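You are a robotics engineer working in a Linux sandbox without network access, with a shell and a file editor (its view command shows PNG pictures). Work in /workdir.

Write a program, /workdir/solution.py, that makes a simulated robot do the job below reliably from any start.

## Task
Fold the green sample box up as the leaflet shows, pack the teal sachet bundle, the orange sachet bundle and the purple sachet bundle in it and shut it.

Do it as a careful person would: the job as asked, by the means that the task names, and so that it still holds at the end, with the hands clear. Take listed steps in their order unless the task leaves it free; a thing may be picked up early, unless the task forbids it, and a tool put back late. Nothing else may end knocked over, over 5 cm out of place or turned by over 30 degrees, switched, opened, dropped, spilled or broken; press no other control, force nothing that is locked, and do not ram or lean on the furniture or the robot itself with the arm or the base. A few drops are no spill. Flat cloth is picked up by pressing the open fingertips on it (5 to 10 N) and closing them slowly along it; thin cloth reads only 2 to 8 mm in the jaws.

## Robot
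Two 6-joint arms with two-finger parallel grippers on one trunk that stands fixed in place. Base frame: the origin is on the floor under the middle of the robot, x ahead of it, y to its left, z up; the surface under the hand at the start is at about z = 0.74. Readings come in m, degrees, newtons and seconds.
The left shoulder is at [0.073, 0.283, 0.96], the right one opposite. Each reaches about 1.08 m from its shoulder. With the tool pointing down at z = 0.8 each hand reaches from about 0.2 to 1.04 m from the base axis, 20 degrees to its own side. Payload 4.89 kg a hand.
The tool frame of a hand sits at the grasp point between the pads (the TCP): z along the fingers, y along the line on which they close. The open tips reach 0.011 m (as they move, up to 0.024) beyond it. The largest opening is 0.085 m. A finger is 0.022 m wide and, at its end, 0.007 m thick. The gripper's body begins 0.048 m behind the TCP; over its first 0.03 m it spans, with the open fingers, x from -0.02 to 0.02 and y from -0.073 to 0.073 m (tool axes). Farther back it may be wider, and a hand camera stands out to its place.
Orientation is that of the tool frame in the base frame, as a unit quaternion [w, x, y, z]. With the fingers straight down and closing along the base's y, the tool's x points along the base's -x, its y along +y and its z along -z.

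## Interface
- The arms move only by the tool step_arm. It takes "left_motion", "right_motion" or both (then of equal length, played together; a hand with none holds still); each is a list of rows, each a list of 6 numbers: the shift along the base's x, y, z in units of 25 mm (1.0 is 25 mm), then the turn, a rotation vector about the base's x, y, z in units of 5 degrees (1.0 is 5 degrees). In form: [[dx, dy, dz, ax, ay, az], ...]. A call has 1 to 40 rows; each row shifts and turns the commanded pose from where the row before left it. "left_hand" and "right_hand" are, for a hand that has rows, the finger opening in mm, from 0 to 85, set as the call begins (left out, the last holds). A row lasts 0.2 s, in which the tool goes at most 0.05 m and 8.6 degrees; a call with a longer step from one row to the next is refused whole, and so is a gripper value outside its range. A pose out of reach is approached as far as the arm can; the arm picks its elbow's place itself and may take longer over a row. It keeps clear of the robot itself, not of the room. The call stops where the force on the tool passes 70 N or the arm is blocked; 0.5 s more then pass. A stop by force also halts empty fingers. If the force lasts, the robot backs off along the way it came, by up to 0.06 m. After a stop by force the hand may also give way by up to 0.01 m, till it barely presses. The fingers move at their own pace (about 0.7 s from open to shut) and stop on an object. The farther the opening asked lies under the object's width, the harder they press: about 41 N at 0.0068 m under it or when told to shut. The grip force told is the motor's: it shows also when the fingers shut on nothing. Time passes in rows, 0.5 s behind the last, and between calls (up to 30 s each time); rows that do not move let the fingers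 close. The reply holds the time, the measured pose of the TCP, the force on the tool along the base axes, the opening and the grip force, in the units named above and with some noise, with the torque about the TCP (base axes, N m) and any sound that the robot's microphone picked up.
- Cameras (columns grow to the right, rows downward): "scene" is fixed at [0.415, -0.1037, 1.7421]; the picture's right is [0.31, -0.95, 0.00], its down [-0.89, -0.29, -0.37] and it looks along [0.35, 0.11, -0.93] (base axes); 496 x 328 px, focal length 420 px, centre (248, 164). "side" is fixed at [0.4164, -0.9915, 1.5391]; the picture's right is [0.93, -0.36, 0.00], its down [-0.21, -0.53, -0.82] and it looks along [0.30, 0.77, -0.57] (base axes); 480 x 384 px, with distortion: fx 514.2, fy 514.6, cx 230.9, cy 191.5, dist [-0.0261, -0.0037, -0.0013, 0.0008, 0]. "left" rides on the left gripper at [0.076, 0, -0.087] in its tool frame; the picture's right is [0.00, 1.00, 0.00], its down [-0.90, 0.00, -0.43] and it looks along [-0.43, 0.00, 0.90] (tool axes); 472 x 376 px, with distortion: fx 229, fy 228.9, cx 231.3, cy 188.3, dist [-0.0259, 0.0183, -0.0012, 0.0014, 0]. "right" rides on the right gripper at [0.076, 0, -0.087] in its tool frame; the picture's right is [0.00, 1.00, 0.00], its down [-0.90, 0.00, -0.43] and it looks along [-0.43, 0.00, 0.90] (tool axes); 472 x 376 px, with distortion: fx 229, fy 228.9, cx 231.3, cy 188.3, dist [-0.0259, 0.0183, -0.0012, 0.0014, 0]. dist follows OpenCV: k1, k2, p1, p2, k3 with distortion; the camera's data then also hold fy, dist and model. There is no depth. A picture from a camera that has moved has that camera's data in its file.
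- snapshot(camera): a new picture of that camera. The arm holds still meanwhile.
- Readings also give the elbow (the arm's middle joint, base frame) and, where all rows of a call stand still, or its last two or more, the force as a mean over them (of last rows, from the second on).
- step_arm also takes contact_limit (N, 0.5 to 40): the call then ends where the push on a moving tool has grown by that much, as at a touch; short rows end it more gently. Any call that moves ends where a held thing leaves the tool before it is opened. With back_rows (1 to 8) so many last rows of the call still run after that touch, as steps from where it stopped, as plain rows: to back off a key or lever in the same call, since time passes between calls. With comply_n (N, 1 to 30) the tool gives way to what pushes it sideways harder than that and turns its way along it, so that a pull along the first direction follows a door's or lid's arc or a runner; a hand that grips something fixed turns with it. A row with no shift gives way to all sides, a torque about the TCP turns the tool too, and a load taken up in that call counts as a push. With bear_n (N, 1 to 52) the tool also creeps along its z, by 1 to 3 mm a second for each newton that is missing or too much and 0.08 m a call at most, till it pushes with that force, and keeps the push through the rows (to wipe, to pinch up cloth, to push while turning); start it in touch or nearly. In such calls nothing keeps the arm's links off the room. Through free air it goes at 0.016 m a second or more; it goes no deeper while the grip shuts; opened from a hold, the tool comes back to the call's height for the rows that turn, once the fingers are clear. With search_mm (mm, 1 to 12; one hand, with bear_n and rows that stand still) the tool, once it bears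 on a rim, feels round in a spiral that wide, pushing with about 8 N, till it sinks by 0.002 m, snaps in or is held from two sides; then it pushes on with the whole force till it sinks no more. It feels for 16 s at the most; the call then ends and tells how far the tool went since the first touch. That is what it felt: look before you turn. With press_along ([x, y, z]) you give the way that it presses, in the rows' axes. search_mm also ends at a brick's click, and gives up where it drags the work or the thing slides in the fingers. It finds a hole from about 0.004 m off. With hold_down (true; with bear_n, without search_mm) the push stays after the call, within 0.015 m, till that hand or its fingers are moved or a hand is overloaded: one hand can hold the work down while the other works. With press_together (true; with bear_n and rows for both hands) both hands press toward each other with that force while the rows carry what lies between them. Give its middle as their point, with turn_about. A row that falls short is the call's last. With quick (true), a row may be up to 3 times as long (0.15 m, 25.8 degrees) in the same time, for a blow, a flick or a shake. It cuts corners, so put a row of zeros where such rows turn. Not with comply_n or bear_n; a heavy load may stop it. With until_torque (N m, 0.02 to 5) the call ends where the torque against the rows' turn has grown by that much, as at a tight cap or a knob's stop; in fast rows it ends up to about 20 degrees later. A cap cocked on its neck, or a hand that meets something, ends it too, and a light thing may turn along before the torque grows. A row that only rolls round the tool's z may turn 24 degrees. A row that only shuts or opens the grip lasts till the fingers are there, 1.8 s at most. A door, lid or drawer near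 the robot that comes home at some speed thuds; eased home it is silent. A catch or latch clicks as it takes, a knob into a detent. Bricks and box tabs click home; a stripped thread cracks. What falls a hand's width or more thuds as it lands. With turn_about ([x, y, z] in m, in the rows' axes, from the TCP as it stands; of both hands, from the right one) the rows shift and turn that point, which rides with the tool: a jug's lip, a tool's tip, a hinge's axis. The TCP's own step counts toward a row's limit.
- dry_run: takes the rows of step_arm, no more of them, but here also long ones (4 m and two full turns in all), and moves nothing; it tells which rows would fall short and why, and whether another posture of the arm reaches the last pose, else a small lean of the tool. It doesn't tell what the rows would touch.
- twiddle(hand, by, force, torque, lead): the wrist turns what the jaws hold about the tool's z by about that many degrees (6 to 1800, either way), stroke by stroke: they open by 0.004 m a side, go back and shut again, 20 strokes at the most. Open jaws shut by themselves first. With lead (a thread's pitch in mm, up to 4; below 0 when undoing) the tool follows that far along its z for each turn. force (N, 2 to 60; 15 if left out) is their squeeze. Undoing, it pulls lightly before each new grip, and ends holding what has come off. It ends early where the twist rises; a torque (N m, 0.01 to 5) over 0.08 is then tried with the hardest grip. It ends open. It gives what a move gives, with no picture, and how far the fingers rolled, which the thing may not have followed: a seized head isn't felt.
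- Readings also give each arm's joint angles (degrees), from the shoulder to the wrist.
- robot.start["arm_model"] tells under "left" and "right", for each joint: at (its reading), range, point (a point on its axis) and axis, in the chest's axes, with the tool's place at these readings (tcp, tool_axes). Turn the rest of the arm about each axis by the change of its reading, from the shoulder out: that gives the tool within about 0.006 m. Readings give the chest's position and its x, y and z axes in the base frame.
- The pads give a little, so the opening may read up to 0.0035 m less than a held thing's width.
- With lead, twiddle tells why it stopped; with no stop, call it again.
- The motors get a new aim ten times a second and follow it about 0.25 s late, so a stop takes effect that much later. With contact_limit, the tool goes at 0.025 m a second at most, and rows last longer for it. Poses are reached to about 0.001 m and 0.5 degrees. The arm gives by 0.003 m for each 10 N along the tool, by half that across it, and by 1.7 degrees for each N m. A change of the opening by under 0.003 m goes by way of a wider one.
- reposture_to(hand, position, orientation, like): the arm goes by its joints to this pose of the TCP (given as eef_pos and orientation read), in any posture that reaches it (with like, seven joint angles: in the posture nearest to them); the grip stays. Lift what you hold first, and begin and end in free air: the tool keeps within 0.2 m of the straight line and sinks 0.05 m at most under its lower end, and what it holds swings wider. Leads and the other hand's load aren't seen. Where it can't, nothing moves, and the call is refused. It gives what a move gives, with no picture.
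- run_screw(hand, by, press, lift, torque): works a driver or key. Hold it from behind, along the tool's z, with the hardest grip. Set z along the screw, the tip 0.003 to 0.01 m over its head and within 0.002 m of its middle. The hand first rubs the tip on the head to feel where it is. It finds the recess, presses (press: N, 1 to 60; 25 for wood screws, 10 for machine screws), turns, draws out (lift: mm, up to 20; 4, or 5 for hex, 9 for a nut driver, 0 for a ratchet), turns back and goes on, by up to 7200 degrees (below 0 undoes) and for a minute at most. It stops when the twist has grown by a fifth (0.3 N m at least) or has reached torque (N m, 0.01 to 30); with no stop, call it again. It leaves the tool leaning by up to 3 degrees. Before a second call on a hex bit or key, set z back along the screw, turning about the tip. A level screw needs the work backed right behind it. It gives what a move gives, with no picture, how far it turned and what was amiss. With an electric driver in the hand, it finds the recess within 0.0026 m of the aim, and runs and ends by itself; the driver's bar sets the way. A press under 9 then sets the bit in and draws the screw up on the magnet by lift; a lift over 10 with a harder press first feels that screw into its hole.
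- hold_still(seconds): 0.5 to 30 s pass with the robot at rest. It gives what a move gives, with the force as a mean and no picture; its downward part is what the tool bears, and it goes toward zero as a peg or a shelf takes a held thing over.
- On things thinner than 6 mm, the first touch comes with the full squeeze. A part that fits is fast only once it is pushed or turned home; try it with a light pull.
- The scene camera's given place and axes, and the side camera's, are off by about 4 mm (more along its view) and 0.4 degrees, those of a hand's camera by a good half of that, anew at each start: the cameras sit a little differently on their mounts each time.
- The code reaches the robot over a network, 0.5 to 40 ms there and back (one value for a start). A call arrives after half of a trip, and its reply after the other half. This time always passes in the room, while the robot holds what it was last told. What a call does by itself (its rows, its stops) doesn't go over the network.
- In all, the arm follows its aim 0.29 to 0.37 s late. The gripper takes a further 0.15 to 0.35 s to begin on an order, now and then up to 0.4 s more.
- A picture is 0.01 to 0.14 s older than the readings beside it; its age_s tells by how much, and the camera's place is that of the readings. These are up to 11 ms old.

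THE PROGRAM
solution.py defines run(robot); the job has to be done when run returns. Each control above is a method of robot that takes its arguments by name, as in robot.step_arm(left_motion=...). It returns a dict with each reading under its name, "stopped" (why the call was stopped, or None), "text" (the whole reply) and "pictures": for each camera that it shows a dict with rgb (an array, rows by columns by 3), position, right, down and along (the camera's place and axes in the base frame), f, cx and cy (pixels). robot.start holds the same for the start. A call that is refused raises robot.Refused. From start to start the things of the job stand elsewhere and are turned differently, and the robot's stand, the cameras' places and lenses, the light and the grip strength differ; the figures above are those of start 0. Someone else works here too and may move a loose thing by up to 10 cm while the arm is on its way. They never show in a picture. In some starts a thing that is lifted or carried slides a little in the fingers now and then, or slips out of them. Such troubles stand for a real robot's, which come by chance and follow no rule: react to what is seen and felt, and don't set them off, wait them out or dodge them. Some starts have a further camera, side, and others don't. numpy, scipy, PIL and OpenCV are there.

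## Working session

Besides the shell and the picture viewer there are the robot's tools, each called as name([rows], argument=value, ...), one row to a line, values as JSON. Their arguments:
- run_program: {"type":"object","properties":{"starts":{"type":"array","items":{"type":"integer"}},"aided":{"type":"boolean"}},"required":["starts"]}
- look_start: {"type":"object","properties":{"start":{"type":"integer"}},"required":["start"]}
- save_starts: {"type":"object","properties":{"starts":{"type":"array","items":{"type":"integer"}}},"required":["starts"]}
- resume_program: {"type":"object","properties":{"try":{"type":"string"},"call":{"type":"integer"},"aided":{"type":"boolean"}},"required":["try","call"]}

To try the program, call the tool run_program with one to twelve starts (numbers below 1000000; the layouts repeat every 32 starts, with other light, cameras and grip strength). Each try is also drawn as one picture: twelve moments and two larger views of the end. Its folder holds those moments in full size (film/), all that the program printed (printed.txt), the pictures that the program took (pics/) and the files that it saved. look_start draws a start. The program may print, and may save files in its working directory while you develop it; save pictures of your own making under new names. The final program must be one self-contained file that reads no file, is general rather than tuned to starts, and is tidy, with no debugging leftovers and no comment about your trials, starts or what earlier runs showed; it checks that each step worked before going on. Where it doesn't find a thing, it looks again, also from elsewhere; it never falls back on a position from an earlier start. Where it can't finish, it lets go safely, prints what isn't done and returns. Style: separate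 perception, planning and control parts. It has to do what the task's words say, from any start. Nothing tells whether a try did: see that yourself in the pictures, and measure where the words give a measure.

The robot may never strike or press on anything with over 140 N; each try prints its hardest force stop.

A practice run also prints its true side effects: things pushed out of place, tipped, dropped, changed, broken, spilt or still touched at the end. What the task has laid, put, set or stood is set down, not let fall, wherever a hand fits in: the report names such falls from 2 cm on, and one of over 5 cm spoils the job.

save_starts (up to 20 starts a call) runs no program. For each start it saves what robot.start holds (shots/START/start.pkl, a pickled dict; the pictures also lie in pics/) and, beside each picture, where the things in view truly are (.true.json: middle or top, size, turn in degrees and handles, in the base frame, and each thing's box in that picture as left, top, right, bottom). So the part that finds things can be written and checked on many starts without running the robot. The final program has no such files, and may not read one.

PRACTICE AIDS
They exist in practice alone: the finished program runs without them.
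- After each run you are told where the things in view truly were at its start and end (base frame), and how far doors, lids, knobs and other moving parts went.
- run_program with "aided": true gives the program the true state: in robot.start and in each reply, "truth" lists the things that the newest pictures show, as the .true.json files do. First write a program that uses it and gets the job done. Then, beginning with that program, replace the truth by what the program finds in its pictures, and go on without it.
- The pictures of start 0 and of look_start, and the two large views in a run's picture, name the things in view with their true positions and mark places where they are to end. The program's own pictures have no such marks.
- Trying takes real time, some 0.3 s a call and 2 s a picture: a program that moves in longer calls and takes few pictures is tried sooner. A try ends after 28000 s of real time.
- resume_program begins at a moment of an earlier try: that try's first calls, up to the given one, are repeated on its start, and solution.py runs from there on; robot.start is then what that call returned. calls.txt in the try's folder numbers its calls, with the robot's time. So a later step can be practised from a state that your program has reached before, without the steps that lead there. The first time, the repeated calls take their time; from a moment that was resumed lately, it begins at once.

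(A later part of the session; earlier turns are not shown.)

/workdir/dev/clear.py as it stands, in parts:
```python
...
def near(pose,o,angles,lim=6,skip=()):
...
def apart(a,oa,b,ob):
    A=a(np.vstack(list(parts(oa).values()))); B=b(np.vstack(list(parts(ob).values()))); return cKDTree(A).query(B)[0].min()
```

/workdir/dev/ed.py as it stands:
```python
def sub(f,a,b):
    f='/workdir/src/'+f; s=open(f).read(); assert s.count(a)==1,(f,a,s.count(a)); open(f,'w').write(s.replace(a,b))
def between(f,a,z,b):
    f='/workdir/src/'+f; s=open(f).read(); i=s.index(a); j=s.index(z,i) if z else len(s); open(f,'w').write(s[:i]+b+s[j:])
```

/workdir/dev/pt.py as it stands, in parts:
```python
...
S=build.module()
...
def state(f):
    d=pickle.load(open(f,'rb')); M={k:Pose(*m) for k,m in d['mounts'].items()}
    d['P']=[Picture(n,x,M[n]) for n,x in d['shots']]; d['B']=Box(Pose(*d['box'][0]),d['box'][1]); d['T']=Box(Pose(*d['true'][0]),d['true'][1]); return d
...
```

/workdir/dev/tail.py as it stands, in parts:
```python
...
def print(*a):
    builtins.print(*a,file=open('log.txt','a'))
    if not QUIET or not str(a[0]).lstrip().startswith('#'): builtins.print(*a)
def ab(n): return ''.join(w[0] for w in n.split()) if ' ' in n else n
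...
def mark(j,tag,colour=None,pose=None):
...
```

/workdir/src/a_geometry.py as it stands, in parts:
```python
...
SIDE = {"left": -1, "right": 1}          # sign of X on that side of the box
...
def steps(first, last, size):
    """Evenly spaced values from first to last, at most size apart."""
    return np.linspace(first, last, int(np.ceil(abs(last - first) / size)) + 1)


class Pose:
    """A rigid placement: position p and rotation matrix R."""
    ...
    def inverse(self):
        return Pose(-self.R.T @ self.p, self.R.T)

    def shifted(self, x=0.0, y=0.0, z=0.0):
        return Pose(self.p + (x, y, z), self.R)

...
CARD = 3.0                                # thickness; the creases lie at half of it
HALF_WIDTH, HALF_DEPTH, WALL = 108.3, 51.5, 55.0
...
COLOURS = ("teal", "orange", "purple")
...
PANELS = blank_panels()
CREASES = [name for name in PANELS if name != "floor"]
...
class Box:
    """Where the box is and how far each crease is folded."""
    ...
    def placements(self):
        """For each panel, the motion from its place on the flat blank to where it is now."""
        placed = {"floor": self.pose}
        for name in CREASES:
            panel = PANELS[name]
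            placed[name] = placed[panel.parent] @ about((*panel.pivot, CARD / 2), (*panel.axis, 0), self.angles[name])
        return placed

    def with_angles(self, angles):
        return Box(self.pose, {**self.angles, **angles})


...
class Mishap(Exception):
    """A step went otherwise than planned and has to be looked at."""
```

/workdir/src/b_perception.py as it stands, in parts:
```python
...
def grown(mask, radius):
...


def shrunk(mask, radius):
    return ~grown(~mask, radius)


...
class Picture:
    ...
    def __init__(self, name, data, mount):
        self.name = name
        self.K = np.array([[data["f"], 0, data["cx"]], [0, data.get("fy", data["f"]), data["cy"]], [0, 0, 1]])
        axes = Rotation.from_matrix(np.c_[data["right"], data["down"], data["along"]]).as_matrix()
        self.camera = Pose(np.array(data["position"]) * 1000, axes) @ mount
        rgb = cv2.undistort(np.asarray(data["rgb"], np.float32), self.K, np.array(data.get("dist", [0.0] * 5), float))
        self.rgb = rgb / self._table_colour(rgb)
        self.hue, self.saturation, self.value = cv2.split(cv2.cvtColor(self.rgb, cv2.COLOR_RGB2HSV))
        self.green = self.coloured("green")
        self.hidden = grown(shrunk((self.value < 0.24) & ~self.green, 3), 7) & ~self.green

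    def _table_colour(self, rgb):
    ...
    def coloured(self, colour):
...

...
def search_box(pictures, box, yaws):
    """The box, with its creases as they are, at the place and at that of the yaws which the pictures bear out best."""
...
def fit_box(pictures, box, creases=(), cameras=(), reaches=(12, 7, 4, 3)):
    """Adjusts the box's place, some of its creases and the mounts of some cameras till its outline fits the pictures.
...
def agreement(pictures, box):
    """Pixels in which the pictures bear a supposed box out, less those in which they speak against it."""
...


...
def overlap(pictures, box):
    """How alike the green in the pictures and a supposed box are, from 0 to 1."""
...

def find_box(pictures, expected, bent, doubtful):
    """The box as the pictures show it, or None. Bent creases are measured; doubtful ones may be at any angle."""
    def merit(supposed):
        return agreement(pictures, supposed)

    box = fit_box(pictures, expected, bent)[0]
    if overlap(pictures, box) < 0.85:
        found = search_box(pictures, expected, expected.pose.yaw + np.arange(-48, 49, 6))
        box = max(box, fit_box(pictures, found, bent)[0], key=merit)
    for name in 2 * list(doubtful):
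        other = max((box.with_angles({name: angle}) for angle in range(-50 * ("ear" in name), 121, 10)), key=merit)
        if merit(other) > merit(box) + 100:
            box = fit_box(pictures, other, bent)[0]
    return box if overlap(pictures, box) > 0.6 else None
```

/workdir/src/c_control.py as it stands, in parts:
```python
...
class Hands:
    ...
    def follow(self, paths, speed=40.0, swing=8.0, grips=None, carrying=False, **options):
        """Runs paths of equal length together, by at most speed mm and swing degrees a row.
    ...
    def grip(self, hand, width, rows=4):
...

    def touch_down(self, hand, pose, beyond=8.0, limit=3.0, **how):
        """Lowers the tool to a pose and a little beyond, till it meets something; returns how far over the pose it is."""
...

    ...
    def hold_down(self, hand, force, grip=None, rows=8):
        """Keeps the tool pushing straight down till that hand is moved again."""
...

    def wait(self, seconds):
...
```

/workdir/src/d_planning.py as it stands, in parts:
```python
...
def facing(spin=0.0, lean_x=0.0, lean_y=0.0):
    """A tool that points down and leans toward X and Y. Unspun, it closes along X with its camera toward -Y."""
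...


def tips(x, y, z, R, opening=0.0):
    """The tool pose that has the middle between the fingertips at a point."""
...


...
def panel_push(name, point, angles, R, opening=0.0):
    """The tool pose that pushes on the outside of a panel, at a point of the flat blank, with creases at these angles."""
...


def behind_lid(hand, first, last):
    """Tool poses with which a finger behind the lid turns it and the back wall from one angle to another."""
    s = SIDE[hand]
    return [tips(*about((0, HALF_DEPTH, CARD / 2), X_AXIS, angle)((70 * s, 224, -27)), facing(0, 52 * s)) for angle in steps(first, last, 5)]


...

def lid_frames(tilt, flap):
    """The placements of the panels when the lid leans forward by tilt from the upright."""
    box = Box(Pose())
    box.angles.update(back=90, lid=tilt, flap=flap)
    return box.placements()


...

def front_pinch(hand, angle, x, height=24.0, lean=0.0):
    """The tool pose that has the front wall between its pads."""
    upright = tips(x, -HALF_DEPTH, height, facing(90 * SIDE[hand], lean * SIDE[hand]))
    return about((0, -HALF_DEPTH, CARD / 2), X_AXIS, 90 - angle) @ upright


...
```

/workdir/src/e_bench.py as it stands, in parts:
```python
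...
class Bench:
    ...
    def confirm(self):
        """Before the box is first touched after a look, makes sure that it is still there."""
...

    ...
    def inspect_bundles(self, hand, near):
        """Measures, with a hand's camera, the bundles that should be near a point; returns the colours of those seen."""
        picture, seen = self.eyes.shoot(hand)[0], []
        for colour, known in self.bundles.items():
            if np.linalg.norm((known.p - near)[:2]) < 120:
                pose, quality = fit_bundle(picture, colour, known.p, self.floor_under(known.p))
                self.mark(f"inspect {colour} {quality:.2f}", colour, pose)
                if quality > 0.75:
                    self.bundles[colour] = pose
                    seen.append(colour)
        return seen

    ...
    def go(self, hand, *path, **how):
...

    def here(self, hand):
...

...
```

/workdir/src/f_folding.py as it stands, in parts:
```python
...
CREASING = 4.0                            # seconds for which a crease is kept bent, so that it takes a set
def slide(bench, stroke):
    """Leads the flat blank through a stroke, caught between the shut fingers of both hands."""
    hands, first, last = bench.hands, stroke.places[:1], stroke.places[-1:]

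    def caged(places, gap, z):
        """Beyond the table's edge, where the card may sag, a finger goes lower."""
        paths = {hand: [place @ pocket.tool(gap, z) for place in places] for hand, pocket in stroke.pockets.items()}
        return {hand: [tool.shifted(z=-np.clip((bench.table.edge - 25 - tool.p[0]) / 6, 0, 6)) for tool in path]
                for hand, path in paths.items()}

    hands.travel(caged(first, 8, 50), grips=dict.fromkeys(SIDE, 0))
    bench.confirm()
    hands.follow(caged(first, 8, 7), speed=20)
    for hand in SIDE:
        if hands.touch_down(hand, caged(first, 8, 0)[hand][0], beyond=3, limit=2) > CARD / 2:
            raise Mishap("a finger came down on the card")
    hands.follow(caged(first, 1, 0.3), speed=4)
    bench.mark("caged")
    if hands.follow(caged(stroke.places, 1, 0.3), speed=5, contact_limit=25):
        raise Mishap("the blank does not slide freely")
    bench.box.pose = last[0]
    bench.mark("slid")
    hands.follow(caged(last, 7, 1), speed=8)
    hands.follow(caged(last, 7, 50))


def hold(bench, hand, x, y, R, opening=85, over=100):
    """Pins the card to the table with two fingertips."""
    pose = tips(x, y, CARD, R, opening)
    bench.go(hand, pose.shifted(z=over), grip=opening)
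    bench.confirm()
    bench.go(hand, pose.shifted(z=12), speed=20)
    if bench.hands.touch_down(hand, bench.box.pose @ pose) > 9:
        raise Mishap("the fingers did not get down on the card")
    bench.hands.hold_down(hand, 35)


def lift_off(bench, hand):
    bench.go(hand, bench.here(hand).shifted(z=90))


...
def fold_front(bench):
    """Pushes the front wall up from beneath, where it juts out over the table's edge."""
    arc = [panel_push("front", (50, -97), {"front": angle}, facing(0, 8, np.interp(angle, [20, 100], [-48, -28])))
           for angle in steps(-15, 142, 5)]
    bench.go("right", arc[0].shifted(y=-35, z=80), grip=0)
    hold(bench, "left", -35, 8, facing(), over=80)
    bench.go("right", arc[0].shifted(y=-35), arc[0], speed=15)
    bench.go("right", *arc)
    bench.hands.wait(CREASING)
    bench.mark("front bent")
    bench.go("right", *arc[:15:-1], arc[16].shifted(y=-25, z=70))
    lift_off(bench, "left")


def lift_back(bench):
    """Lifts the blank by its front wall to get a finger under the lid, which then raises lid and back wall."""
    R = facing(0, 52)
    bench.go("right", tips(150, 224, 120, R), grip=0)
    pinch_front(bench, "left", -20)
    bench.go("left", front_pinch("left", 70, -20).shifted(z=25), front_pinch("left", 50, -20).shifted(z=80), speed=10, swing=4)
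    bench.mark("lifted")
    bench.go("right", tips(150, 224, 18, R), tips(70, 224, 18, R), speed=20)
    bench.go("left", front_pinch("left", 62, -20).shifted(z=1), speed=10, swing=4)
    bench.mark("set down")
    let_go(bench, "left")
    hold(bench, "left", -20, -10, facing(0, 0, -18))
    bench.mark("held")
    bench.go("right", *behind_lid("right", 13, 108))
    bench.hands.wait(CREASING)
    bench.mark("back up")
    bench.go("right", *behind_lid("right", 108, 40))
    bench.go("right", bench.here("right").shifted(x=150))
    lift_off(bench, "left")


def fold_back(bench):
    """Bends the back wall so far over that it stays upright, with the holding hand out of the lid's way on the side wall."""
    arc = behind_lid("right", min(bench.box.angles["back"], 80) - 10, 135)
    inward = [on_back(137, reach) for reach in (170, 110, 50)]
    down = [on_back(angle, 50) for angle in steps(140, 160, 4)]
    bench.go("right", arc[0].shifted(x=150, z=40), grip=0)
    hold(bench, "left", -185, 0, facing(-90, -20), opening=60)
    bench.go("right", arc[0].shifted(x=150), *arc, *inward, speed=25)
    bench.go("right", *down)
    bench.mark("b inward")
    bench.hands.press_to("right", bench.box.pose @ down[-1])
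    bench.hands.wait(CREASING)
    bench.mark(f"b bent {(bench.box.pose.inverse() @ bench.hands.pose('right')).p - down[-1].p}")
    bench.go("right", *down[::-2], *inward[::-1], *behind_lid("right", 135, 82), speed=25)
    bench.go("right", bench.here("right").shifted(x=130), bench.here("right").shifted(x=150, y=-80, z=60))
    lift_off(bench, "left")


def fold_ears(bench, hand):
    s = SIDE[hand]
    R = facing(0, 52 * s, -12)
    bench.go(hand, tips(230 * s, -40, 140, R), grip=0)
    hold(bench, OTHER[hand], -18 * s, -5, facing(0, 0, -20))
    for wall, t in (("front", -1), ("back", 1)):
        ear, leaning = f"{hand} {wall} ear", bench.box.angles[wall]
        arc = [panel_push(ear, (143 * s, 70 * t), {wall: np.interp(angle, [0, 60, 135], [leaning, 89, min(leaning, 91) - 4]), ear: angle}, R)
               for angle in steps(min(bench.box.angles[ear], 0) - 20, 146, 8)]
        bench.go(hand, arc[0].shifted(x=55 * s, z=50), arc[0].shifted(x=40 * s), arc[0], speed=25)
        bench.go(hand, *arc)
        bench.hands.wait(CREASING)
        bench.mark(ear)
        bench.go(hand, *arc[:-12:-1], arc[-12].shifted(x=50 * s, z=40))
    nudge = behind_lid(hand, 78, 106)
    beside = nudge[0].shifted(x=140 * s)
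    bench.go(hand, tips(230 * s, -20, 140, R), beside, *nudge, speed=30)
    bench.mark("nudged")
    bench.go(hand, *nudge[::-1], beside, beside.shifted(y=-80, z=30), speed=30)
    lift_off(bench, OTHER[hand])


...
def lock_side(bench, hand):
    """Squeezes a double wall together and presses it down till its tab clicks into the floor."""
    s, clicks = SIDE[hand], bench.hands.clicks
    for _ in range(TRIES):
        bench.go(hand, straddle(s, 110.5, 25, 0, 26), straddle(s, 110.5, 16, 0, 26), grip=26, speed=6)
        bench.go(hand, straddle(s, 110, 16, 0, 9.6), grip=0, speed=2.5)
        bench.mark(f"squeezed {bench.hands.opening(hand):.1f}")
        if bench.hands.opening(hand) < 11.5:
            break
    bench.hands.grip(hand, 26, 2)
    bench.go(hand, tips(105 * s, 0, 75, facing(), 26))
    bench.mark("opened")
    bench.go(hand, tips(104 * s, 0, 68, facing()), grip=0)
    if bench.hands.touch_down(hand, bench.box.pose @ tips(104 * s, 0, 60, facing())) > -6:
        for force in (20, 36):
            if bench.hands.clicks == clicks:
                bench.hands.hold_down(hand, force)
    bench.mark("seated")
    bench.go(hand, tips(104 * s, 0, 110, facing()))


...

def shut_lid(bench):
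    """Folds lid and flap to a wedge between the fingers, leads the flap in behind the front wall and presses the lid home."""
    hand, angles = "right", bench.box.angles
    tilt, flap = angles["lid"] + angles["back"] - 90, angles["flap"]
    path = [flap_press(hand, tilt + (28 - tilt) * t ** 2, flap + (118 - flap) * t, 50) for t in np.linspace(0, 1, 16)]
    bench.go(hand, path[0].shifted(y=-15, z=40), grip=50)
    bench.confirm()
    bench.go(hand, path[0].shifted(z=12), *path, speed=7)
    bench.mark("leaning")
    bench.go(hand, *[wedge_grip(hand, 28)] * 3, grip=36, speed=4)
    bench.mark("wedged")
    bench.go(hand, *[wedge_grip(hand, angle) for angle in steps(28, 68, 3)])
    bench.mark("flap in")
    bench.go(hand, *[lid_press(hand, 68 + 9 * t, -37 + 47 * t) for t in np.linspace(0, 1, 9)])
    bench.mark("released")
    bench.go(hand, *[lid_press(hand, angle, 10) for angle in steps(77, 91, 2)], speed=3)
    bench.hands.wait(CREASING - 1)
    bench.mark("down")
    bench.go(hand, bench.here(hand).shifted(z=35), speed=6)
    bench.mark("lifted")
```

```bash
cd /workdir; for s in 22 24; do echo "=== $s"; grep -vE "ear|b inward|b bent|nudged|opened|seated|click|squeezed|pinched|under|raised|top bent|straddle|held|lifted|caged" runs/047_start$s/log.txt | sed -E 's/ FL .*FR/ FR/; s/ sp[0-9]*$//; s/ cpu.*//; s/ [lr][fb]e=[-0-9/?]+//g' | cut -c1-150 | head -48; done; echo; cat runs/047_start12/log.txt | cut -c1-170
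```

```text
=== 22
#16 10S SURVEY [751.4 -21.9] -66.9 err[-0.4  0.9] 0.2 ov0.96 
   edge 626.0 {'teal': (array([997., 258.]), array([ 1., -1.])), 'orange': (array([829., 294.]), array([3., 1.])), 'purple': (array([ 908., -368.]), a
#23 50s slid d[-2.   1.   0.5] yaw0 t0  FR [-0.1  1.1  0.4]
#29 54S LOOK [693.  -33.8] -90.0 err[-0.8  1.1] 0.0 ov0.95 
#38 82s front bent d[ 0.2  3.  -0.5] yaw1 t0 front=136 FR [-0.6 -5.6  2. ]
#44 92S LOOK [695.8 -34.4] -89.4 err[-0.7  0.6] -0.1 ov0.95 front=79/78
#52 110s set down d[-2.4 -0.8  9.5] yaw0 t9 front=72 FR [ 0.2  0.6 -0.2]
#60 131s back up d[-5.4  0.2 -0.5] yaw1 t0 front=72 back=97 lid=9 FR [0.5 0.9 0.5]
#67 140S LOOK [695.  -29.7] -87.7 err[-0.6  0.7] 0.1 ov0.95 front=72/72? back=52/51?
#86 184S LOOK [692.2 -29.6] -88.4 err[-0.6  0.9] -0.1 ov0.94 front=63/62? back=95/94?
#107 244S LOOK [693.4 -30.7] -88.5 err[-0.7  0.6] -0.0 ov0.93 front=70/70? back=94/93?
#128 303S LOOK [693.4 -29.9] -88.5 err[-0.5  1.3] -0.2 ov0.92 front=74/72? back=94/93?
#159 362S LOOK [693.2 -29.8] -88.8 err[-0.4  0.9] -0.2 ov0.92 front=90/89? back=88/87? ro=87/90 rt=94/81 ri=85/98
#193 426S LOOK [691.5 -30.1] -88.7 err[-1.1  1.2] -0.0 ov0.94 front=90/89? back=88/87? lo=85/90 lt=94/81 li=85/98
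#195 432s inspect teal 0.82 true in box [-281.9  311.2   11. ] yaw-57 t0 err[-1. -1.  0.] -1
#198 436s gripped 52.1 true in box [-281.9  310.2   11. ] yaw-58 t0 
pack: the teal bundle slipped out of the fingers
#204 443S LOOK [691.9 -29.9] -88.5 err[-0.9  0.8] -0.2 ov0.94 front=90/89? back=88/87?
#210 451s inspect teal 0.85 true in box [-279.4  248.6   11. ] yaw-51 t0 err[-1. -1.  0.] 0
#210 451s inspect orange 0.59 true in box [-319.2  142.6   11. ] yaw22 t0 err[ 4. -5.  0.] -12
#213 456s gripped 52.0 true in box [-279.5  247.6   11. ] yaw-51 t0 
#215 459s in hand -4.0 0.82 true in box [-270.4  -15.7   42. ] yaw0 t0 err[-3.3 -0.4  1. ] 0
#218 466s set down 2.0 true in box [-43.8   4.3  14. ] yaw-1 t0 
#222 470s inspect teal 0.85 true in box [-44.8   3.3  14. ] yaw0 t0 err[-1.3 -0.8  0. ] 0
#226 473S LOOK [691.9 -29.5] -88.5 err[-0.5  0.8] -0.2 ov0.85 front=90/89? back=88/87?
#228 480s inspect orange 0.80 true in box [-318.9  142.5   11. ] yaw23 t0 err[ 0. -1.  0.] 0
#231 485s gripped 52.1 true in box [-317.9  143.5   11. ] yaw23 t0 
#233 488s in hand -0.0 0.78 true in box [-270.   -13.8   44. ] yaw-0 t0 err[-1.2 -1.  -1. ] 1
#236 495s set down -0.3 true in box [44.5  1.  14. ] yaw-0 t0 
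#240 499s inspect teal 0.86 true in box [-41.5   2.2  14. ] yaw1 t0 err[ 2.7 -1.8  0. ] 0
#240 499s inspect orange 0.81 true in box [46.5  0.9 14. ] yaw1 t0 err[-1.  -0.5  0. ] 0
#244 502S LOOK [691.2 -33.2] -88.1 err[-0.9  1.2] -0.1 ov0.75 front=90/89? back=88/87?
#248 512s spread 56.9 d[-1.2  0.8 -0.5] yaw0 t0 front=89 back=87 FR [-0.1  0.2  0.2]
#251 514s inspect teal 0.88 true in box [-68.2   3.1  14. ] yaw-1 t0 err[-0.3 -1.8  0. ] -2
#251 514s inspect orange 0.80 true in box [67.8  0.5 14. ] yaw0 t0 err[ 0.  -1.5  0. ] 0
#253 518s inspect purple 0.83 true in box [337.  207.5  11. ] yaw-65 t0 err[-2.  0.  0.] -1
#256 523s gripped 52.1 true in box [337.9 205.5  11. ] yaw-66 t0 
#258 526s in hand -2.0 0.82 true in box [270.4 -14.4  42. ] yaw0 t0 err[-2.6 -0.6  1. ] -1
#261 533s set down 1.1 true in box [ 2.8  1.7 14. ] yaw0 t0 
#265 537s inspect teal 0.88 true in box [-68.2   2.1  14. ] yaw-1 t0 err[ 0.7 -0.8  0. ] -2
#265 537s inspect orange 0.80 true in box [73.8 -0.7 14. ] yaw0 t0 err[ 1.  -1.5  0. ] 0
#265 537s inspect purple 0.85 true in box [ 3.8  1.7 14. ] yaw0 t0 err[ 3.3 -1.5  0. ] 0
#269 540S LOOK [691.3 -34.8] -88.0 err[-0.8  1.1] -0.1 ov0.68 front=90/89? back=88/87?
#277 562s left wing d[-0.8  0.7  0.5] yaw-1 t0 front=90 lid=-3 lw=146 FR [0.9 0.5 0.3]
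#284 571S LOOK [690.1 -34.8] -87.7 err[-0.8  1.6] -0.4 ov0.71 front=92/90? back=82/83? lw=84/84
#292 594s right wing d[-1.8 -0.   0.5] yaw1 t0 front=91 lid=-3 rw=142 FR [ 0.9 -0.7  0.4]
#299 602S LOOK [688.3 -34.9] -87.9 err[-1.2  1.1] -0.2 ov0.71 front=93/91? back=82/83? lw=83/84 rw=86/82
#308 625s flap bent d[-1.8  0.8  0.5] yaw1 t1 front=91 back=82 lid=-5 flap=106 rw=82 FR [-0.8 -2.8  0.1]
=== 24
#16 12S SURVEY [ 804.4 -251.6] 98.3 err[1.6 0.3] -0.0 ov0.96 
   edge 578.0 {'teal': (array([757., 298.]), array([-2.,  2.])), 'orange': (array([801.,  54.]), array([0., 3.])), 'purple': (array([1034., -406.]), a
#18 40s inspect orange 0.80 true in box [300.  -40.1  11. ] yaw78 t0 err[2. 3. 0.] -1
#21 46s gripped 52.1 true in box [299.7 -42.1  11. ] yaw77 t0 
#23 52s set down 0.1 true in box [ 485.5 -189.3   11. ] yaw77 t0 
#27 56s inspect orange 0.75 true in box [ 485.6 -188.3   11. ] yaw77 t0 err[3. 2. 0.] 3
park: the orange bundle does not lie where it was set down
#36 65S LOOK [ 804.2 -251.6] 98.2 err[1.5 0.1] 0.0 ov0.96 
#38 74s inspect purple 0.87 true in box [-182.6 -204.8   11. ] yaw-73 t0 err[ 0. -5.  0.] -1
#41 79s gripped 68.8 true in box [-186.9 -206.2   11. ] yaw-74 t0 
#43 84s set down -1.6 true in box [-210.  -149.3   11. ] yaw-74 t0 
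#47 89s inspect purple 0.87 true in box [-210.  -149.3   11. ] yaw-74 t0 err[ 1. -5.  0.] 0
#51 91S LOOK [ 804.2 -251.4] 98.2 err[1.4 0.1] 0.0 ov0.95 
#62 143s slid d[-40.8   6.8   1.5] yaw17 t1 lo=-5 FR [ 2.  -2.9  7.2]
#69 151S LOOK [684.3 -40.6] 20.0 err[0.3 0.7] -0.0 ov0.96 
#76 171s slid d[-4.4 -1.1  1.5] yaw-0 t1 FR [ 1.2 -1.4  4.1]
#82 176S LOOK [717.2 -46.1] -0.6 err[0.1 0.4] -0.1 ov0.96 
#92 212s slid d[16.  12.   0.5] yaw5 t0  FR [2.8 3.4 7.7]
#98 217S LOOK [651.4 -55.6] -84.8 err[-0.5 -0.1] -0.1 ov0.96 
#105 229s slid d[8.  1.  0.5] yaw2 t0  FR [2.1 1.2 5.4]
#111 233S LOOK [647.4 -48.4] -88.0 err[-0.3  0.2] -0.1 ov0.95 
#120 261s front bent d[ 0.7  3.6 -0.5] yaw0 t0 front=138 FR [ 1.1 -7.7  2.5]
#126 270S LOOK [650.4 -49. ] -87.5 err[-0.2  0.2] -0.1 ov0.95 front=82/80
#134 288s set down d[-0.9  1.6 13.5] yaw1 t15 front=77 lo=3 FR [0.8 1.3 0.9]
#142 309s back up d[-9.2 -5.  -0.5] yaw6 t0 front=76 FR [ 0.1 -0.1 -0. ]
#149 320S LOOK [644.8 -40.6] -81.9 err[-0.6  0.3] -0.1 ov0.96 front=78/76
#160 335S LOOK [652.4 -33.6] -89.7 err[-0.2  0.2] -0.0 ov0.95 front=79/77
#168 352s set down d[-1.6  0.6  9.5] yaw-0 t10 front=71 FR [ 0.7 -0.2 -0.5]
#176 374s back up d[-3.6  1.6 -0.5] yaw2 t0 front=72 back=98 lid=9 FR [0.1 0.8 1.1]
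#183 384S LOOK [654.5 -29.7] -88.2 err[ 0.2 -0.5] -0.2 ov0.95 front=73/72? back=53/52?
#202 428S LOOK [653.2 -30.2] -88.9 err[-0.2 -1.2] -0.1 ov0.93 front=65/64? back=96/95?
#223 490S LOOK [654.  -31.1] -89.0 err[-0.1 -1. ] 0.1 ov0.92 front=75/73? back=94/93?
#244 550S LOOK [655.  -30.8] -88.9 err[-0.5 -0.9] 0.0 ov0.91 front=75/73? back=94/93?
#276 615S LOOK [656.7 -30.2] -88.6 err[ 0.6 -0.7] -0.4 ov0.91 front=90/89? back=88/87? ro=87/90 rt=94/83 ri=85/96
#307 679S LOOK [660.5 -32. ] -88.7 err[-0.4 -3.1] 0.1 ov0.92 front=88/89? back=88/87? lo=88/90 lt=95/81 li=85/98
#309 683s inspect teal 0.92 true in box [-325.8  105.7   11. ] yaw-48 t0 err[-1.  3.  0.] -1
#312 689s gripped 51.9 true in box [-326.8  106.7   11. ] yaw-49 t0 
#314 691s in hand -1.0 0.86 true in box [-269.4  -13.6   43. ] yaw1 t0 err[-2.4  0.6  0. ] 0
#317 698s set down -1.0 true in box [-44.9   5.5  14. ] yaw-0 t0 
#321 703s inspect teal 0.89 true in box [-47.9   5.6  14. ] yaw1 t0 err[-3.5 -0.   0. ] 0
#325 706S LOOK [660.1 -28.2] -89.1 err[-0.2 -3.4] -0.1 ov0.82 front=88/89? back=88/87?
#327 711s inspect orange 0.76 true in box [-280.1  265.3   11. ] yaw84 t0 err[3. 2. 0.] 3
#330 717s gripped 51.7 true in box [-280.   271.3   11. ] yaw87 t0 
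#332 720s in hand -4.0 0.82 true in box [-268.4  -13.9   42. ] yaw0 t0 err[-5.1  0.5  1. ] 1
#335 728s set down 0.3 true in box [41.9  5.3 14. ] yaw0 t0 
#339 732s inspect teal 0.90 true in box [-44.1   5.6  14. ] yaw1 t0 err[-2.5 -0.   0. ] 0
#339 732s inspect orange 0.87 true in box [40.9  4.3 14. ] yaw0 t0 err[-3.2 -0.1  0. ] 1
#343 736S LOOK [660.5 -28. ] -89.1 err[-0.1 -3.8] -0.1 ov0.70 front=89/89? back=89/87?

#16 11S SURVEY [867.2 -59.1] 97.6 err[2.  1.4] 0.0 ov0.96  cpu25
   edge 678.0 {'teal': (array([742., 205.]), array([3., 0.])), 'orange': (array([1057.,   50.]), array([ 6., -2.])), 'purple': (array([ 896., -360.]), array([-1., -4.]))}
#18 42s inspect teal 0.87 true in box [278.7  92.1  11. ] yaw-12 t0 err[ 1. -1.  0.] -1
#21 47s gripped 51.9 true in box [278.7  92.1  11. ] yaw-13 t0 
#23 52s set down -0.8 true in box [451.  68.  11.] yaw-13 t0 
#27 57s inspect teal 0.87 true in box [451.  68.  11.] yaw-13 t0 err[ 1. -2.  0.] -1
#31 60S LOOK [867.3 -59.3] 97.5 err[2.2 1.5] 0.1 ov0.96  cpu34
#33 69s inspect orange 0.75 true in box [  86.2 -196.7   11. ] yaw-23 t0 err[ 0. -1.  0.] 1
park: the orange bundle is no longer where it was
#42 78S LOOK [867.2 -58.7] 97.5 err[1.6 1.5] 0.1 ov0.96  cpu42
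#44 86s inspect orange 0.76 true in box [  85.6 -196.7   11. ] yaw-23 t0 err[0. 0. 0.] 1
#47 91s gripped 52.0 true in box [  85.6 -196.7   11. ] yaw-22 t0 
#49 97s set down -1.7 true in box [ 276.  -191.7   11. ] yaw-22 t0 
#53 101s inspect orange 0.77 true in box [ 276.  -191.7   11. ] yaw-22 t0 err[ 0. -1.  0.] 0
#57 104S LOOK [867.2 -58.7] 97.6 err[1.6 1.4] 0.1 ov0.96  cpu47
#63 118s caged d[ 1.8  0.9 -0.5] yaw0 t0  FL [ 0.2  0.2 -0.4] FR [-0.7  0.2 -0.1] sp11
#66 140s slid d[-32.6   7.7   0.5] yaw-4 t0  FL [0.3 0.1 0. ] FR [1.1 2.3 7.4] sp13
#73 147S LOOK [789.1  92.5] 173.9 err[ 1.5 -1.3] 0.1 ov0.96  cpu53
Not done: folding the box, packing the bundles, shutting the box (the blank cannot be slid to the table's edge)
```

```bash
cd /workdir; for f in runs/0[23]*/printed.txt; do if grep -q -E "wedged|flap in|lid=8[5-9]|lid=9" $f; then echo "== $f"; grep -E "leaning|wedged|flap in|released|down|lifted|click|lid=[89][0-9]" $f | tail -9 | sed -E 's/ [lr][fb]e=[-0-9/?]+//g; s/ [lr][oti]=[-0-9/?]+//g' | cut -c1-170; fi; done | head -60; ls runs/047_start22/pics | tail -12; ls runs/047_start22/*.pkl
```

```text
== runs/030_start22/printed.txt
#24 430s flap in d[-63.1  36.    8.5] yaw-16 t4 front=84 back=84? lid=40 flap=58? lw=85 rw=84 FL [-25.3   8.9  -2.5] FR [ 28.2 -13.9  27.2]
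== runs/031_start22/printed.txt
#25 442s flap in d[ 8.2 12.1 -0.5] yaw-10 t0 front=84 back=86? lid=73 flap=95 lw=-66 rw=88 FL [-2.1 -1.6  1.2] FR [ 2.1 -2.3  8.3] sp250
#31 452s touch d[ 6.5 11.  10.5] yaw-10 t12 front=84 back=89 lid=94 flap=85 lw=-59 rw=89 FL [-1.9  1.4  3.4] FR [-0.4 -0.  -0.2] sp223
#35 459s pressed d[ 7.  10.2  6.5] yaw-10 t8 front=84 back=90 lid=93 flap=86 lw=-59 rw=89 FL [ 1.3  2.6 14.9] FR [0.  0.1 0. ] sp999
#41 469s end d[-0.  -0.5 -0.5] yaw0 t0 front=84? back=90? lid=90 flap=89 lw=-32 rw=89 FL [-0.  0. -0.] FR [-0.1  0.1  0. ] sp198
== runs/032_start22/printed.txt
#24 443s flap in d[   0.     0.  -688.5] yaw0 t89 front=88? back=84? flap=55? lw=85? rw=84? FL [ 0.5 -0.7 -0.1] FR [-1.2  0.1  0.2] sp257
== runs/033_start22/printed.txt
#12 420s leaning d[ 4.4  0.9 -0.5] yaw-0 t0 front=88 back=91 lid=40 flap=62 lw=87 rw=87 FL [-0.6 -1.6 -0.6] FR [ 0.1 -0.5  5.1] sp96
#19 428s flap in d[ 7.8 23.9 -0.5] yaw1 t0 front=88 back=91 lid=74 flap=62 lw=88 rw=88 FL [-0.2 -0.4 -0.5] FR [ 0.1 -0.6  0.9] sp154
#22 430s released d[ 7.8 23.9 -0.5] yaw1 t0 front=88 back=91 lid=71 flap=59 lw=88 rw=88 FL [0.  0.3 2.9] FR [-0.7  0.1 -0.1] sp273
#25 433s down d[ 5.6 14.9 -0.5] yaw1 t0 front=88 back=91 lid=83 flap=56 lw=89 rw=88? FL [-0.2  1.5  2.7] FR [0.5 0.4 0.6] sp161
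#27 437s touch d[ 5.6 14.9 -0.5] yaw1 t0 front=88 back=91 lid=85 flap=40 lw=89 rw=89 FL [-0.  -0.4  0.2] FR [ 0.6 -0.   2. ] sp193
#32 445s pressed d[ 5.6 14.9 -0.5] yaw1 t0 front=88 back=91 lid=86 flap=30 lw=89 rw=89 FL [ 0.2 -0.  -0. ] FR [ 0.3 -3.  14.1] sp169
== runs/034_start22/printed.txt
#12 420s leaning d[ 3.3 -0.1 -0.5] yaw-0 t0 front=88 back=91 lid=26 flap=97 lw=85 rw=84 FL [-0.1  0.1  0.3] FR [ 1.1 -0.8  4.7] sp101
#19 428s flap in d[-1.4 17.  -0.5] yaw10 t0 front=88 back=91 lid=68 flap=76 lw=88 rw=88 FL [0.7 1.3 1.5] FR [ 0.2 -0.9  0. ] sp158
#22 430s released d[-2.4 16.  -0.5] yaw10 t0 front=88 back=91 lid=67 flap=59 lw=88 rw=88 FL [0.  0.7 1.4] FR [ 1.2  0.3 -1. ] sp277
#25 432s down d[-4.4 15.1 -0.5] yaw10 t0 front=88 back=91 lid=83 flap=57 lw=89 rw=88? FL [-0.4  0.1  4.5] FR [-0.2 -0.1  0.2] sp166
#27 438s touch d[-4.4 15.1 -0.5] yaw10 t0 front=88 back=91 lid=85 flap=42 lw=89 rw=89 FL [-0.3  0.2  1.7] FR [ 1.1 -0.   2.9] sp194
#32 448s pressed d[-4.4 15.1 -0.5] yaw10 t0 front=88 back=91 lid=86 flap=30 lw=89 rw=89 FL [-0.1  0.   0.1] FR [ 0.7 -3.  14.1] sp167
== runs/035_start22/printed.txt
#11 418s leaning d[ 0.1 -0.3 -0.5] yaw0 t0 front=88 back=91 lid=17 flap=115 lw=85 rw=84 FL [ 0.2 -0.7 -0.6] FR [ 1.2 -1.1  2.4] sp4
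#14 420s wedged d[ -0.1 -11.3  -0.5] yaw0 t0 front=88 back=91 lid=14 flap=125 lw=85 rw=84 FL [-0.2  0.2 -0.1] FR [0.1 0.5 3.9] sp75
#17 424s flap in d[ 1.  -1.3 -0.5] yaw0 t0 front=88 back=91 lid=62 flap=120 lw=88 rw=88 FL [ 0.8 -0.6 -0.6] FR [ 0.8 -0.8  2.9] sp75
#21 427s released d[ 0.1 -0.3 -0.5] yaw0 t0 front=84 back=91 lid=76 flap=98 lw=88 rw=88 FL [0.5 0.2 0.7] FR [-0.2 -0.6  3.2] sp83
#25 433s down d[ 0.1 -0.3 -0.5] yaw0 t0 front=84 back=91 lid=91 flap=89 lw=89 rw=89 FL [-0.   0.2  0.1] FR [ 0.7 -0.5  3. ] sp83
#28 435s lifted d[ 0.1 -0.3 -0.5] yaw0 t0 front=84 back=91 lid=91 flap=89 lw=89 rw=89 FL [-0.4  0.2 -0.5] FR [-0.1  0.2 -0.6] sp81
#30 439s touch d[ 0.1 -0.3 -0.5] yaw0 t0 front=84 back=91 lid=91 flap=88 lw=89 rw=89 FL [ 0.   0.4 -0.4] FR [-0.  -0.2  2.9] sp105
#34 445s pressed d[ 0.1 -0.3 -0.5] yaw0 t0 front=84 back=91 lid=92 flap=88 lw=89 rw=89 FL [ 0.  -0.  -0.2] FR [ 2.2 -3.7 15.8] sp999
#40 476s end d[ 0.3 -0.3 -0.5] yaw0 t0 front=84 back=91 lid=92 flap=88 lw=89 rw=89 FL [-0.  -0.   0.1] FR [-0.   0.1  0. ] sp120
352_left.json
352_left.png
353_right.json
353_right.png
355_scene.json
355_scene.png
364_scene.json
364_scene.png
365_left.json
365_left.png
366_right.json
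366_right.png
runs/047_start22/state_016.pkl
runs/047_start22/state_029.pkl
runs/047_start22/state_044.pkl
runs/047_start22/state_067.pkl
runs/047_start22/state_086.pkl
runs/047_start22/state_107.pkl
runs/047_start22/state_128.pkl
runs/047_start22/state_159.pkl
runs/047_start22/state_193.pkl
runs/047_start22/state_204.pkl
runs/047_start22/state_226.pkl
runs/047_start22/state_244.pkl
runs/047_start22/state_269.pkl
runs/047_start22/state_284.pkl
runs/047_start22/state_299.pkl
runs/047_start22/state_317.pkl
runs/047_start22/state_328.pkl
runs/047_start22/state_341.pkl
```

```bash
cd /workdir; python3 - <<'E'
import sys; sys.path.insert(0,'dev')
from ed import *
between('d_planning.py','def lid_frames','def front_pinch','''def lid_push(tilt):
    """The shut fingers behind the lid, near its end, when it leans forward by tilt from the upright."""
    return panel_push("lid", (30, PANELS["flap"].pivot[1] - np.interp(tilt, [0, 50], [22, 15])), {"back": 90, "lid": tilt}, facing(90, 0, -5))


def astride_lid(tilt, behind, opening):
    """The open tool with its rear fingertip on the lid, so far behind the flap's crease; the other is then on the flap."""
    placed = Box(Pose()).with_angles({"back": 90, "lid": tilt}).placements()["lid"]
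    return tips(*placed((30, PANELS["flap"].pivot[1] - behind, 0)), facing(90), opening).shifted(y=-opening / 2)


''')
sub('d_planning.py','''((70 * s, 224, -27)), facing(0, 52 * s))''','''((64 * s, 224, -27)), facing(0, 59 * s))''')
sub('f_folding.py','''    R = facing(0, 52)
    bench.go("right", tips(150, 224, 120, R), grip=0)''','''    R = facing(0, 59)
    bench.go("right", tips(150, 224, 120, R), grip=0)''')
sub('f_folding.py','tips(150, 224, 18, R), tips(70, 224, 18, R)','tips(150, 224, 25, R), tips(64, 224, 25, R)')
sub('f_folding.py','behind_lid("right", 13, 108)','behind_lid("right", 17, 108)')
sub('f_folding.py','''    hands.follow(caged(first, 1, 0.3), speed=4)''','''    hands.follow(caged(first, 1, -0.6), speed=4)''')
sub('f_folding.py','''caged(stroke.places, 1, 0.3)''','''caged(stroke.places, 1, -0.6)''')
between('f_folding.py','def hold(','def lift_off','''def hold(bench, hand, point, R, opening=85, over=100, force=35):
    """Pins the box to the table with the fingertips."""
    pose = tips(*point, R, opening)
    bench.go(hand, pose.shifted(z=over), grip=opening)
    bench.confirm()
    bench.go(hand, pose.shifted(z=12), speed=20)
    if bench.hands.touch_down(hand, bench.box.pose @ pose) > 9:
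        raise Mishap("the fingers did not get down on the card")
    bench.hands.hold_down(hand, force)


''')
sub('f_folding.py','"left", -35, 8, facing()','"left", (-35, 8, CARD), facing()')
sub('f_folding.py','"left", -20, -10, facing','"left", (-20, -10, CARD), facing')
sub('f_folding.py','"left", -185, 0, facing','"left", (-185, 0, CARD), facing')
sub('f_folding.py','-18 * s, -5, facing','(-18 * s, -5, CARD), facing')
sub('f_folding.py','''        for force in (20, 36):
            if bench.hands.clicks == clicks:
                bench.hands.hold_down(hand, force)
''','''        bench.hands.hold_down(hand, 14)
        if bench.hands.clicks == clicks:
            bench.hands.hold_down(hand, 30)
''')
between('f_folding.py','def shut_lid',None,'''def shut_lid(bench):
    """Tips the lid forward, draws the flap in behind the front wall with one finger and presses the lid home with the other."""
    opening, angles = 50, bench.box.angles
    tipping = [lid_push(tilt) for tilt in steps(min(angles["lid"] + angles["back"] - 90, 45) - 14, 55, 5)]
    tucking = [astride_lid(*stage, opening) for stage in ((54, 24), (53, 34), (53, 45), (56, 53), (62, 55), (68, 54))]
    pressing = [astride_lid(*stage, opening) for stage in ((76, 49), (84, 44), (92, 42))]
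    bench.go("right", tipping[0].shifted(y=-20, z=75), grip=0)
    hold(bench, "left", (-114, -22, WALL + CARD), facing(-90, -14), opening=0, over=70, force=22)
    bench.go("right", tipping[0].shifted(z=60), *tipping, speed=12)
    bench.mark("tipped")
    bench.hands.grip("right", opening, 3)
    bench.mark("parted")
    bench.go("right", *tucking[:1], speed=5)
    bench.mark("astride")
    bench.go("right", *tucking[1:4], speed=5)
    bench.mark("hooked")
    bench.go("right", *tucking[4:], speed=3)
    bench.mark("flap in")
    bench.go("right", *pressing, speed=3)
    bench.hands.wait(CREASING - 1)
    bench.mark("down")
    bench.go("right", bench.here("right").shifted(z=35), speed=6)
    lift_off(bench, "left")
    bench.mark("lifted")
''')
sub('e_bench.py','quality > 0.75','quality > 0.68')
sub('g_packing.py','quality > 0.75','quality > 0.68')
sub('b_perception.py','''        self.hidden = grown(shrunk((self.value < 0.24) & ~self.green, 3), 7) & ~self.green
''','''        blocking = [shrunk((self.value < 0.24) & ~self.green, 3)] + [shrunk(self.coloured(colour), 2) for colour in COLOURS]
        self.hidden = grown(np.any(blocking, axis=0), 7) & ~self.green
''')
between('b_perception.py','def find_box',None,'''def likely_angles(name):
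    return range(-50 if "ear" in name or name == "flap" else 0, 91 if name == "lid" else 121, 10)


def find_box(pictures, expected, bent, doubtful):
    """The box as the pictures show it, or None. Bent creases are measured; doubtful ones may be at any angle."""
    def merit(supposed):
        return agreement(pictures, supposed)

    box = fit_box(pictures, expected, bent)[0]
    if overlap(pictures, box) < 0.85:
        found = search_box(pictures, expected, expected.pose.yaw + np.arange(-48, 49, 6))
        box = max(box, fit_box(pictures, found, bent)[0], key=merit)
    for name in 2 * list(doubtful):
        names = [name] + [child for child in doubtful if name == "lid" == PANELS[child].parent]
        other = max((box.with_angles(dict(zip(names, angles))) for angles in product(*map(likely_angles, names))), key=merit)
        if merit(other) > merit(box) + 100:
            box = fit_box(pictures, other, bent)[0]
    return box if overlap(pictures, box) > 0.6 else None
''')
E
cat > /tmp/a.py <<'E'
import sys; sys.path.insert(0,'/workdir/dev')
from clear import *
base={'front':89,'back':90,'left wing':84,'right wing':84}
for s in SIDE: base.update({s+' outer':90,s+' top':90,s+' inner':90,s+' front ear':90,s+' back ear':90})
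H=tips(-114,-22,58,facing(-90,-14))
for t,f in((-8,55),(10,55),(25,55),(40,55),(55,55),(55,110),(70,105),(90,90)):
    a={**base,'lid':t,'flap':f}
    if t>45: a['left wing']=88
    print(t,f,'| holder',near(H,0,a,8,skip=('left outer','left top','left inner','left front ear')),'| hand',near(lid_push(t),0,a,5) if t<56 and f==55 else '',f'{apart(H,0,lid_push(min(t,55)),0):.0f}')
print(near(H.shifted(z=70),0,{**base,'flap':55},10))
print(near(tips(64,224,25,facing(0,59)),0,{'back':12,'lid':5},10))
for f in sorted(glob.glob('/workdir/runs/047_start24/state_*.pkl'))[-5:]+sorted(glob.glob('/workdir/runs/047_start7/state_*.pkl'))[-2:]:
    d=state(f); (pp,ang,exp)=d['ask']; sup=Box(Pose(*pp),ang).with_angles(dict(exp)); t0=time.time()
    bent=[n for n in CREASES if (abs(sup.angles[n])>10 or n in exp) and n not in d['locked']]
    b=find_box(d['P'],sup,bent,exp); print(f[-22:],f'{overlap(d["P"],b):.2f}',b.pose.inverse()(d['T'].pose.p),{S.ab(k):f'{b.angles[k]:.0f}/{d["T"].angles[k]:.0f}' for k in bent},f'{time.time()-t0:.0f}s')
E
python3 /tmp/a.py
```

```text
-8 55 | holder  | hand pad/lid -1 pad/flap -1 link/flap -1 knuckle/flap -1 84
10 55 | holder link/lw 8 plug/flap -1 | hand pad/lid -1 pad/flap 0 75
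25 55 | holder pad/lw 4 link/lw 7 | hand pad/lid 0 pad/flap 4 72
40 55 | holder pad/lw 3 | hand pad/lid 3 71
55 55 | holder pad/lw 6 | hand  67
55 110 | holder pad/lw 6 | hand  67
70 105 | holder pad/lw 7 | hand  67
90 90 | holder  | hand  67

pad/flap -1 link/flap -1
_start24/state_368.pkl 0.85 [ 0.2 -2.5  0. ] {'front': '89/89', 'back': '88/87'} 1s
_start24/state_383.pkl 0.88 [-0.1 -1.8  0. ] {'front': '89/88', 'back': '83/83', 'lw': '84/83'} 2s
_start24/state_398.pkl 0.88 [ 0.4 -1.   0. ] {'front': '91/89', 'back': '83/83', 'lw': '84/83', 'rw': '88/83'} 2s
_start24/state_420.pkl 0.88 [-1.  -2.1  0. ] {'front': '88/90', 'back': '82/83', 'flap': '58/57', 'lw': '86/83', 'rw': '89/83'} 4s
_start24/state_434.pkl 0.85 [-0.6 -0.4  0. ] {'front': '88/91', 'back': '90/90', 'lid': '54/54', 'flap': '-37/-34', 'lw': '86/88', 'rw': '89/88'} 12s
7_start7/state_324.pkl 0.88 [-0.3 -0.4  0. ] {'front': '90/89', 'back': '82/82', 'flap': '70/58', 'lw': '85/84', 'rw': '89/85'} 4s
7_start7/state_337.pkl 0.84 [-0.4 13.6  0. ] {'front': '87/89', 'back': '78/91', 'lid': '67/54', 'flap': '-8/-6', 'lw': '85/88', 'rw': '90/88'} 8s
```

```bash
cd /workdir; ls; ls src dev runs | head -120; wc -l src/*
```

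```text
__pycache__
dev
exp.py
lib0.py
log.txt
pics
runs
shots
solution.py
src
start0
dev:
__pycache__
a.png
b.png
build.py
clear.py
crop.py
dummy.py
ed.py
last.sh
log.txt
mock.py
pt.py
s0_left.png
s0_right.png
s0_scene.png
s0_side.png
sheet.py
src_old
st_S1.pkl
st_S2.pkl
st_S3.pkl
st_S4.pkl
t1.py
t2.py
t3.py
t4.py
t5.py
t6.py
tail.py
vis.py

runs:
003_start0
004_start0
005_start0
006_start0
007_start0
008_start0
009_start0
010_start0
011_start0
012_start0
013_start0
014_start0
015_start0
016_start0
017_start22
018_start22
019_start22
020_start22
021_start22
022_start22
023_start22
024_start22
025_start22
026_start22
027_start22
028_start22
029_start22
030_start22
031_start22
032_start22
033_start22
034_start22
035_start22
036_start2
036_start26
036_start9
037_start0
037_start12
037_start2
037_start22
038_start0
038_start12
038_start2
039_start0
040_start0
041_start0
042_start0
043_start0
044_start0
045_start0
046_start2
047_start12
047_start2
047_start22
047_start24
047_start5
047_start7

src:
a_geometry.py
b_perception.py
c_control.py
d_planning.py
e_bench.py
f_folding.py
g_packing.py
h_job.py
  180 src/a_geometry.py
  305 src/b_perception.py
  125 src/c_control.py
  313 src/d_planning.py
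  110 src/e_bench.py
  267 src/f_folding.py
  122 src/g_packing.py
  127 src/h_job.py
 1549 total
```

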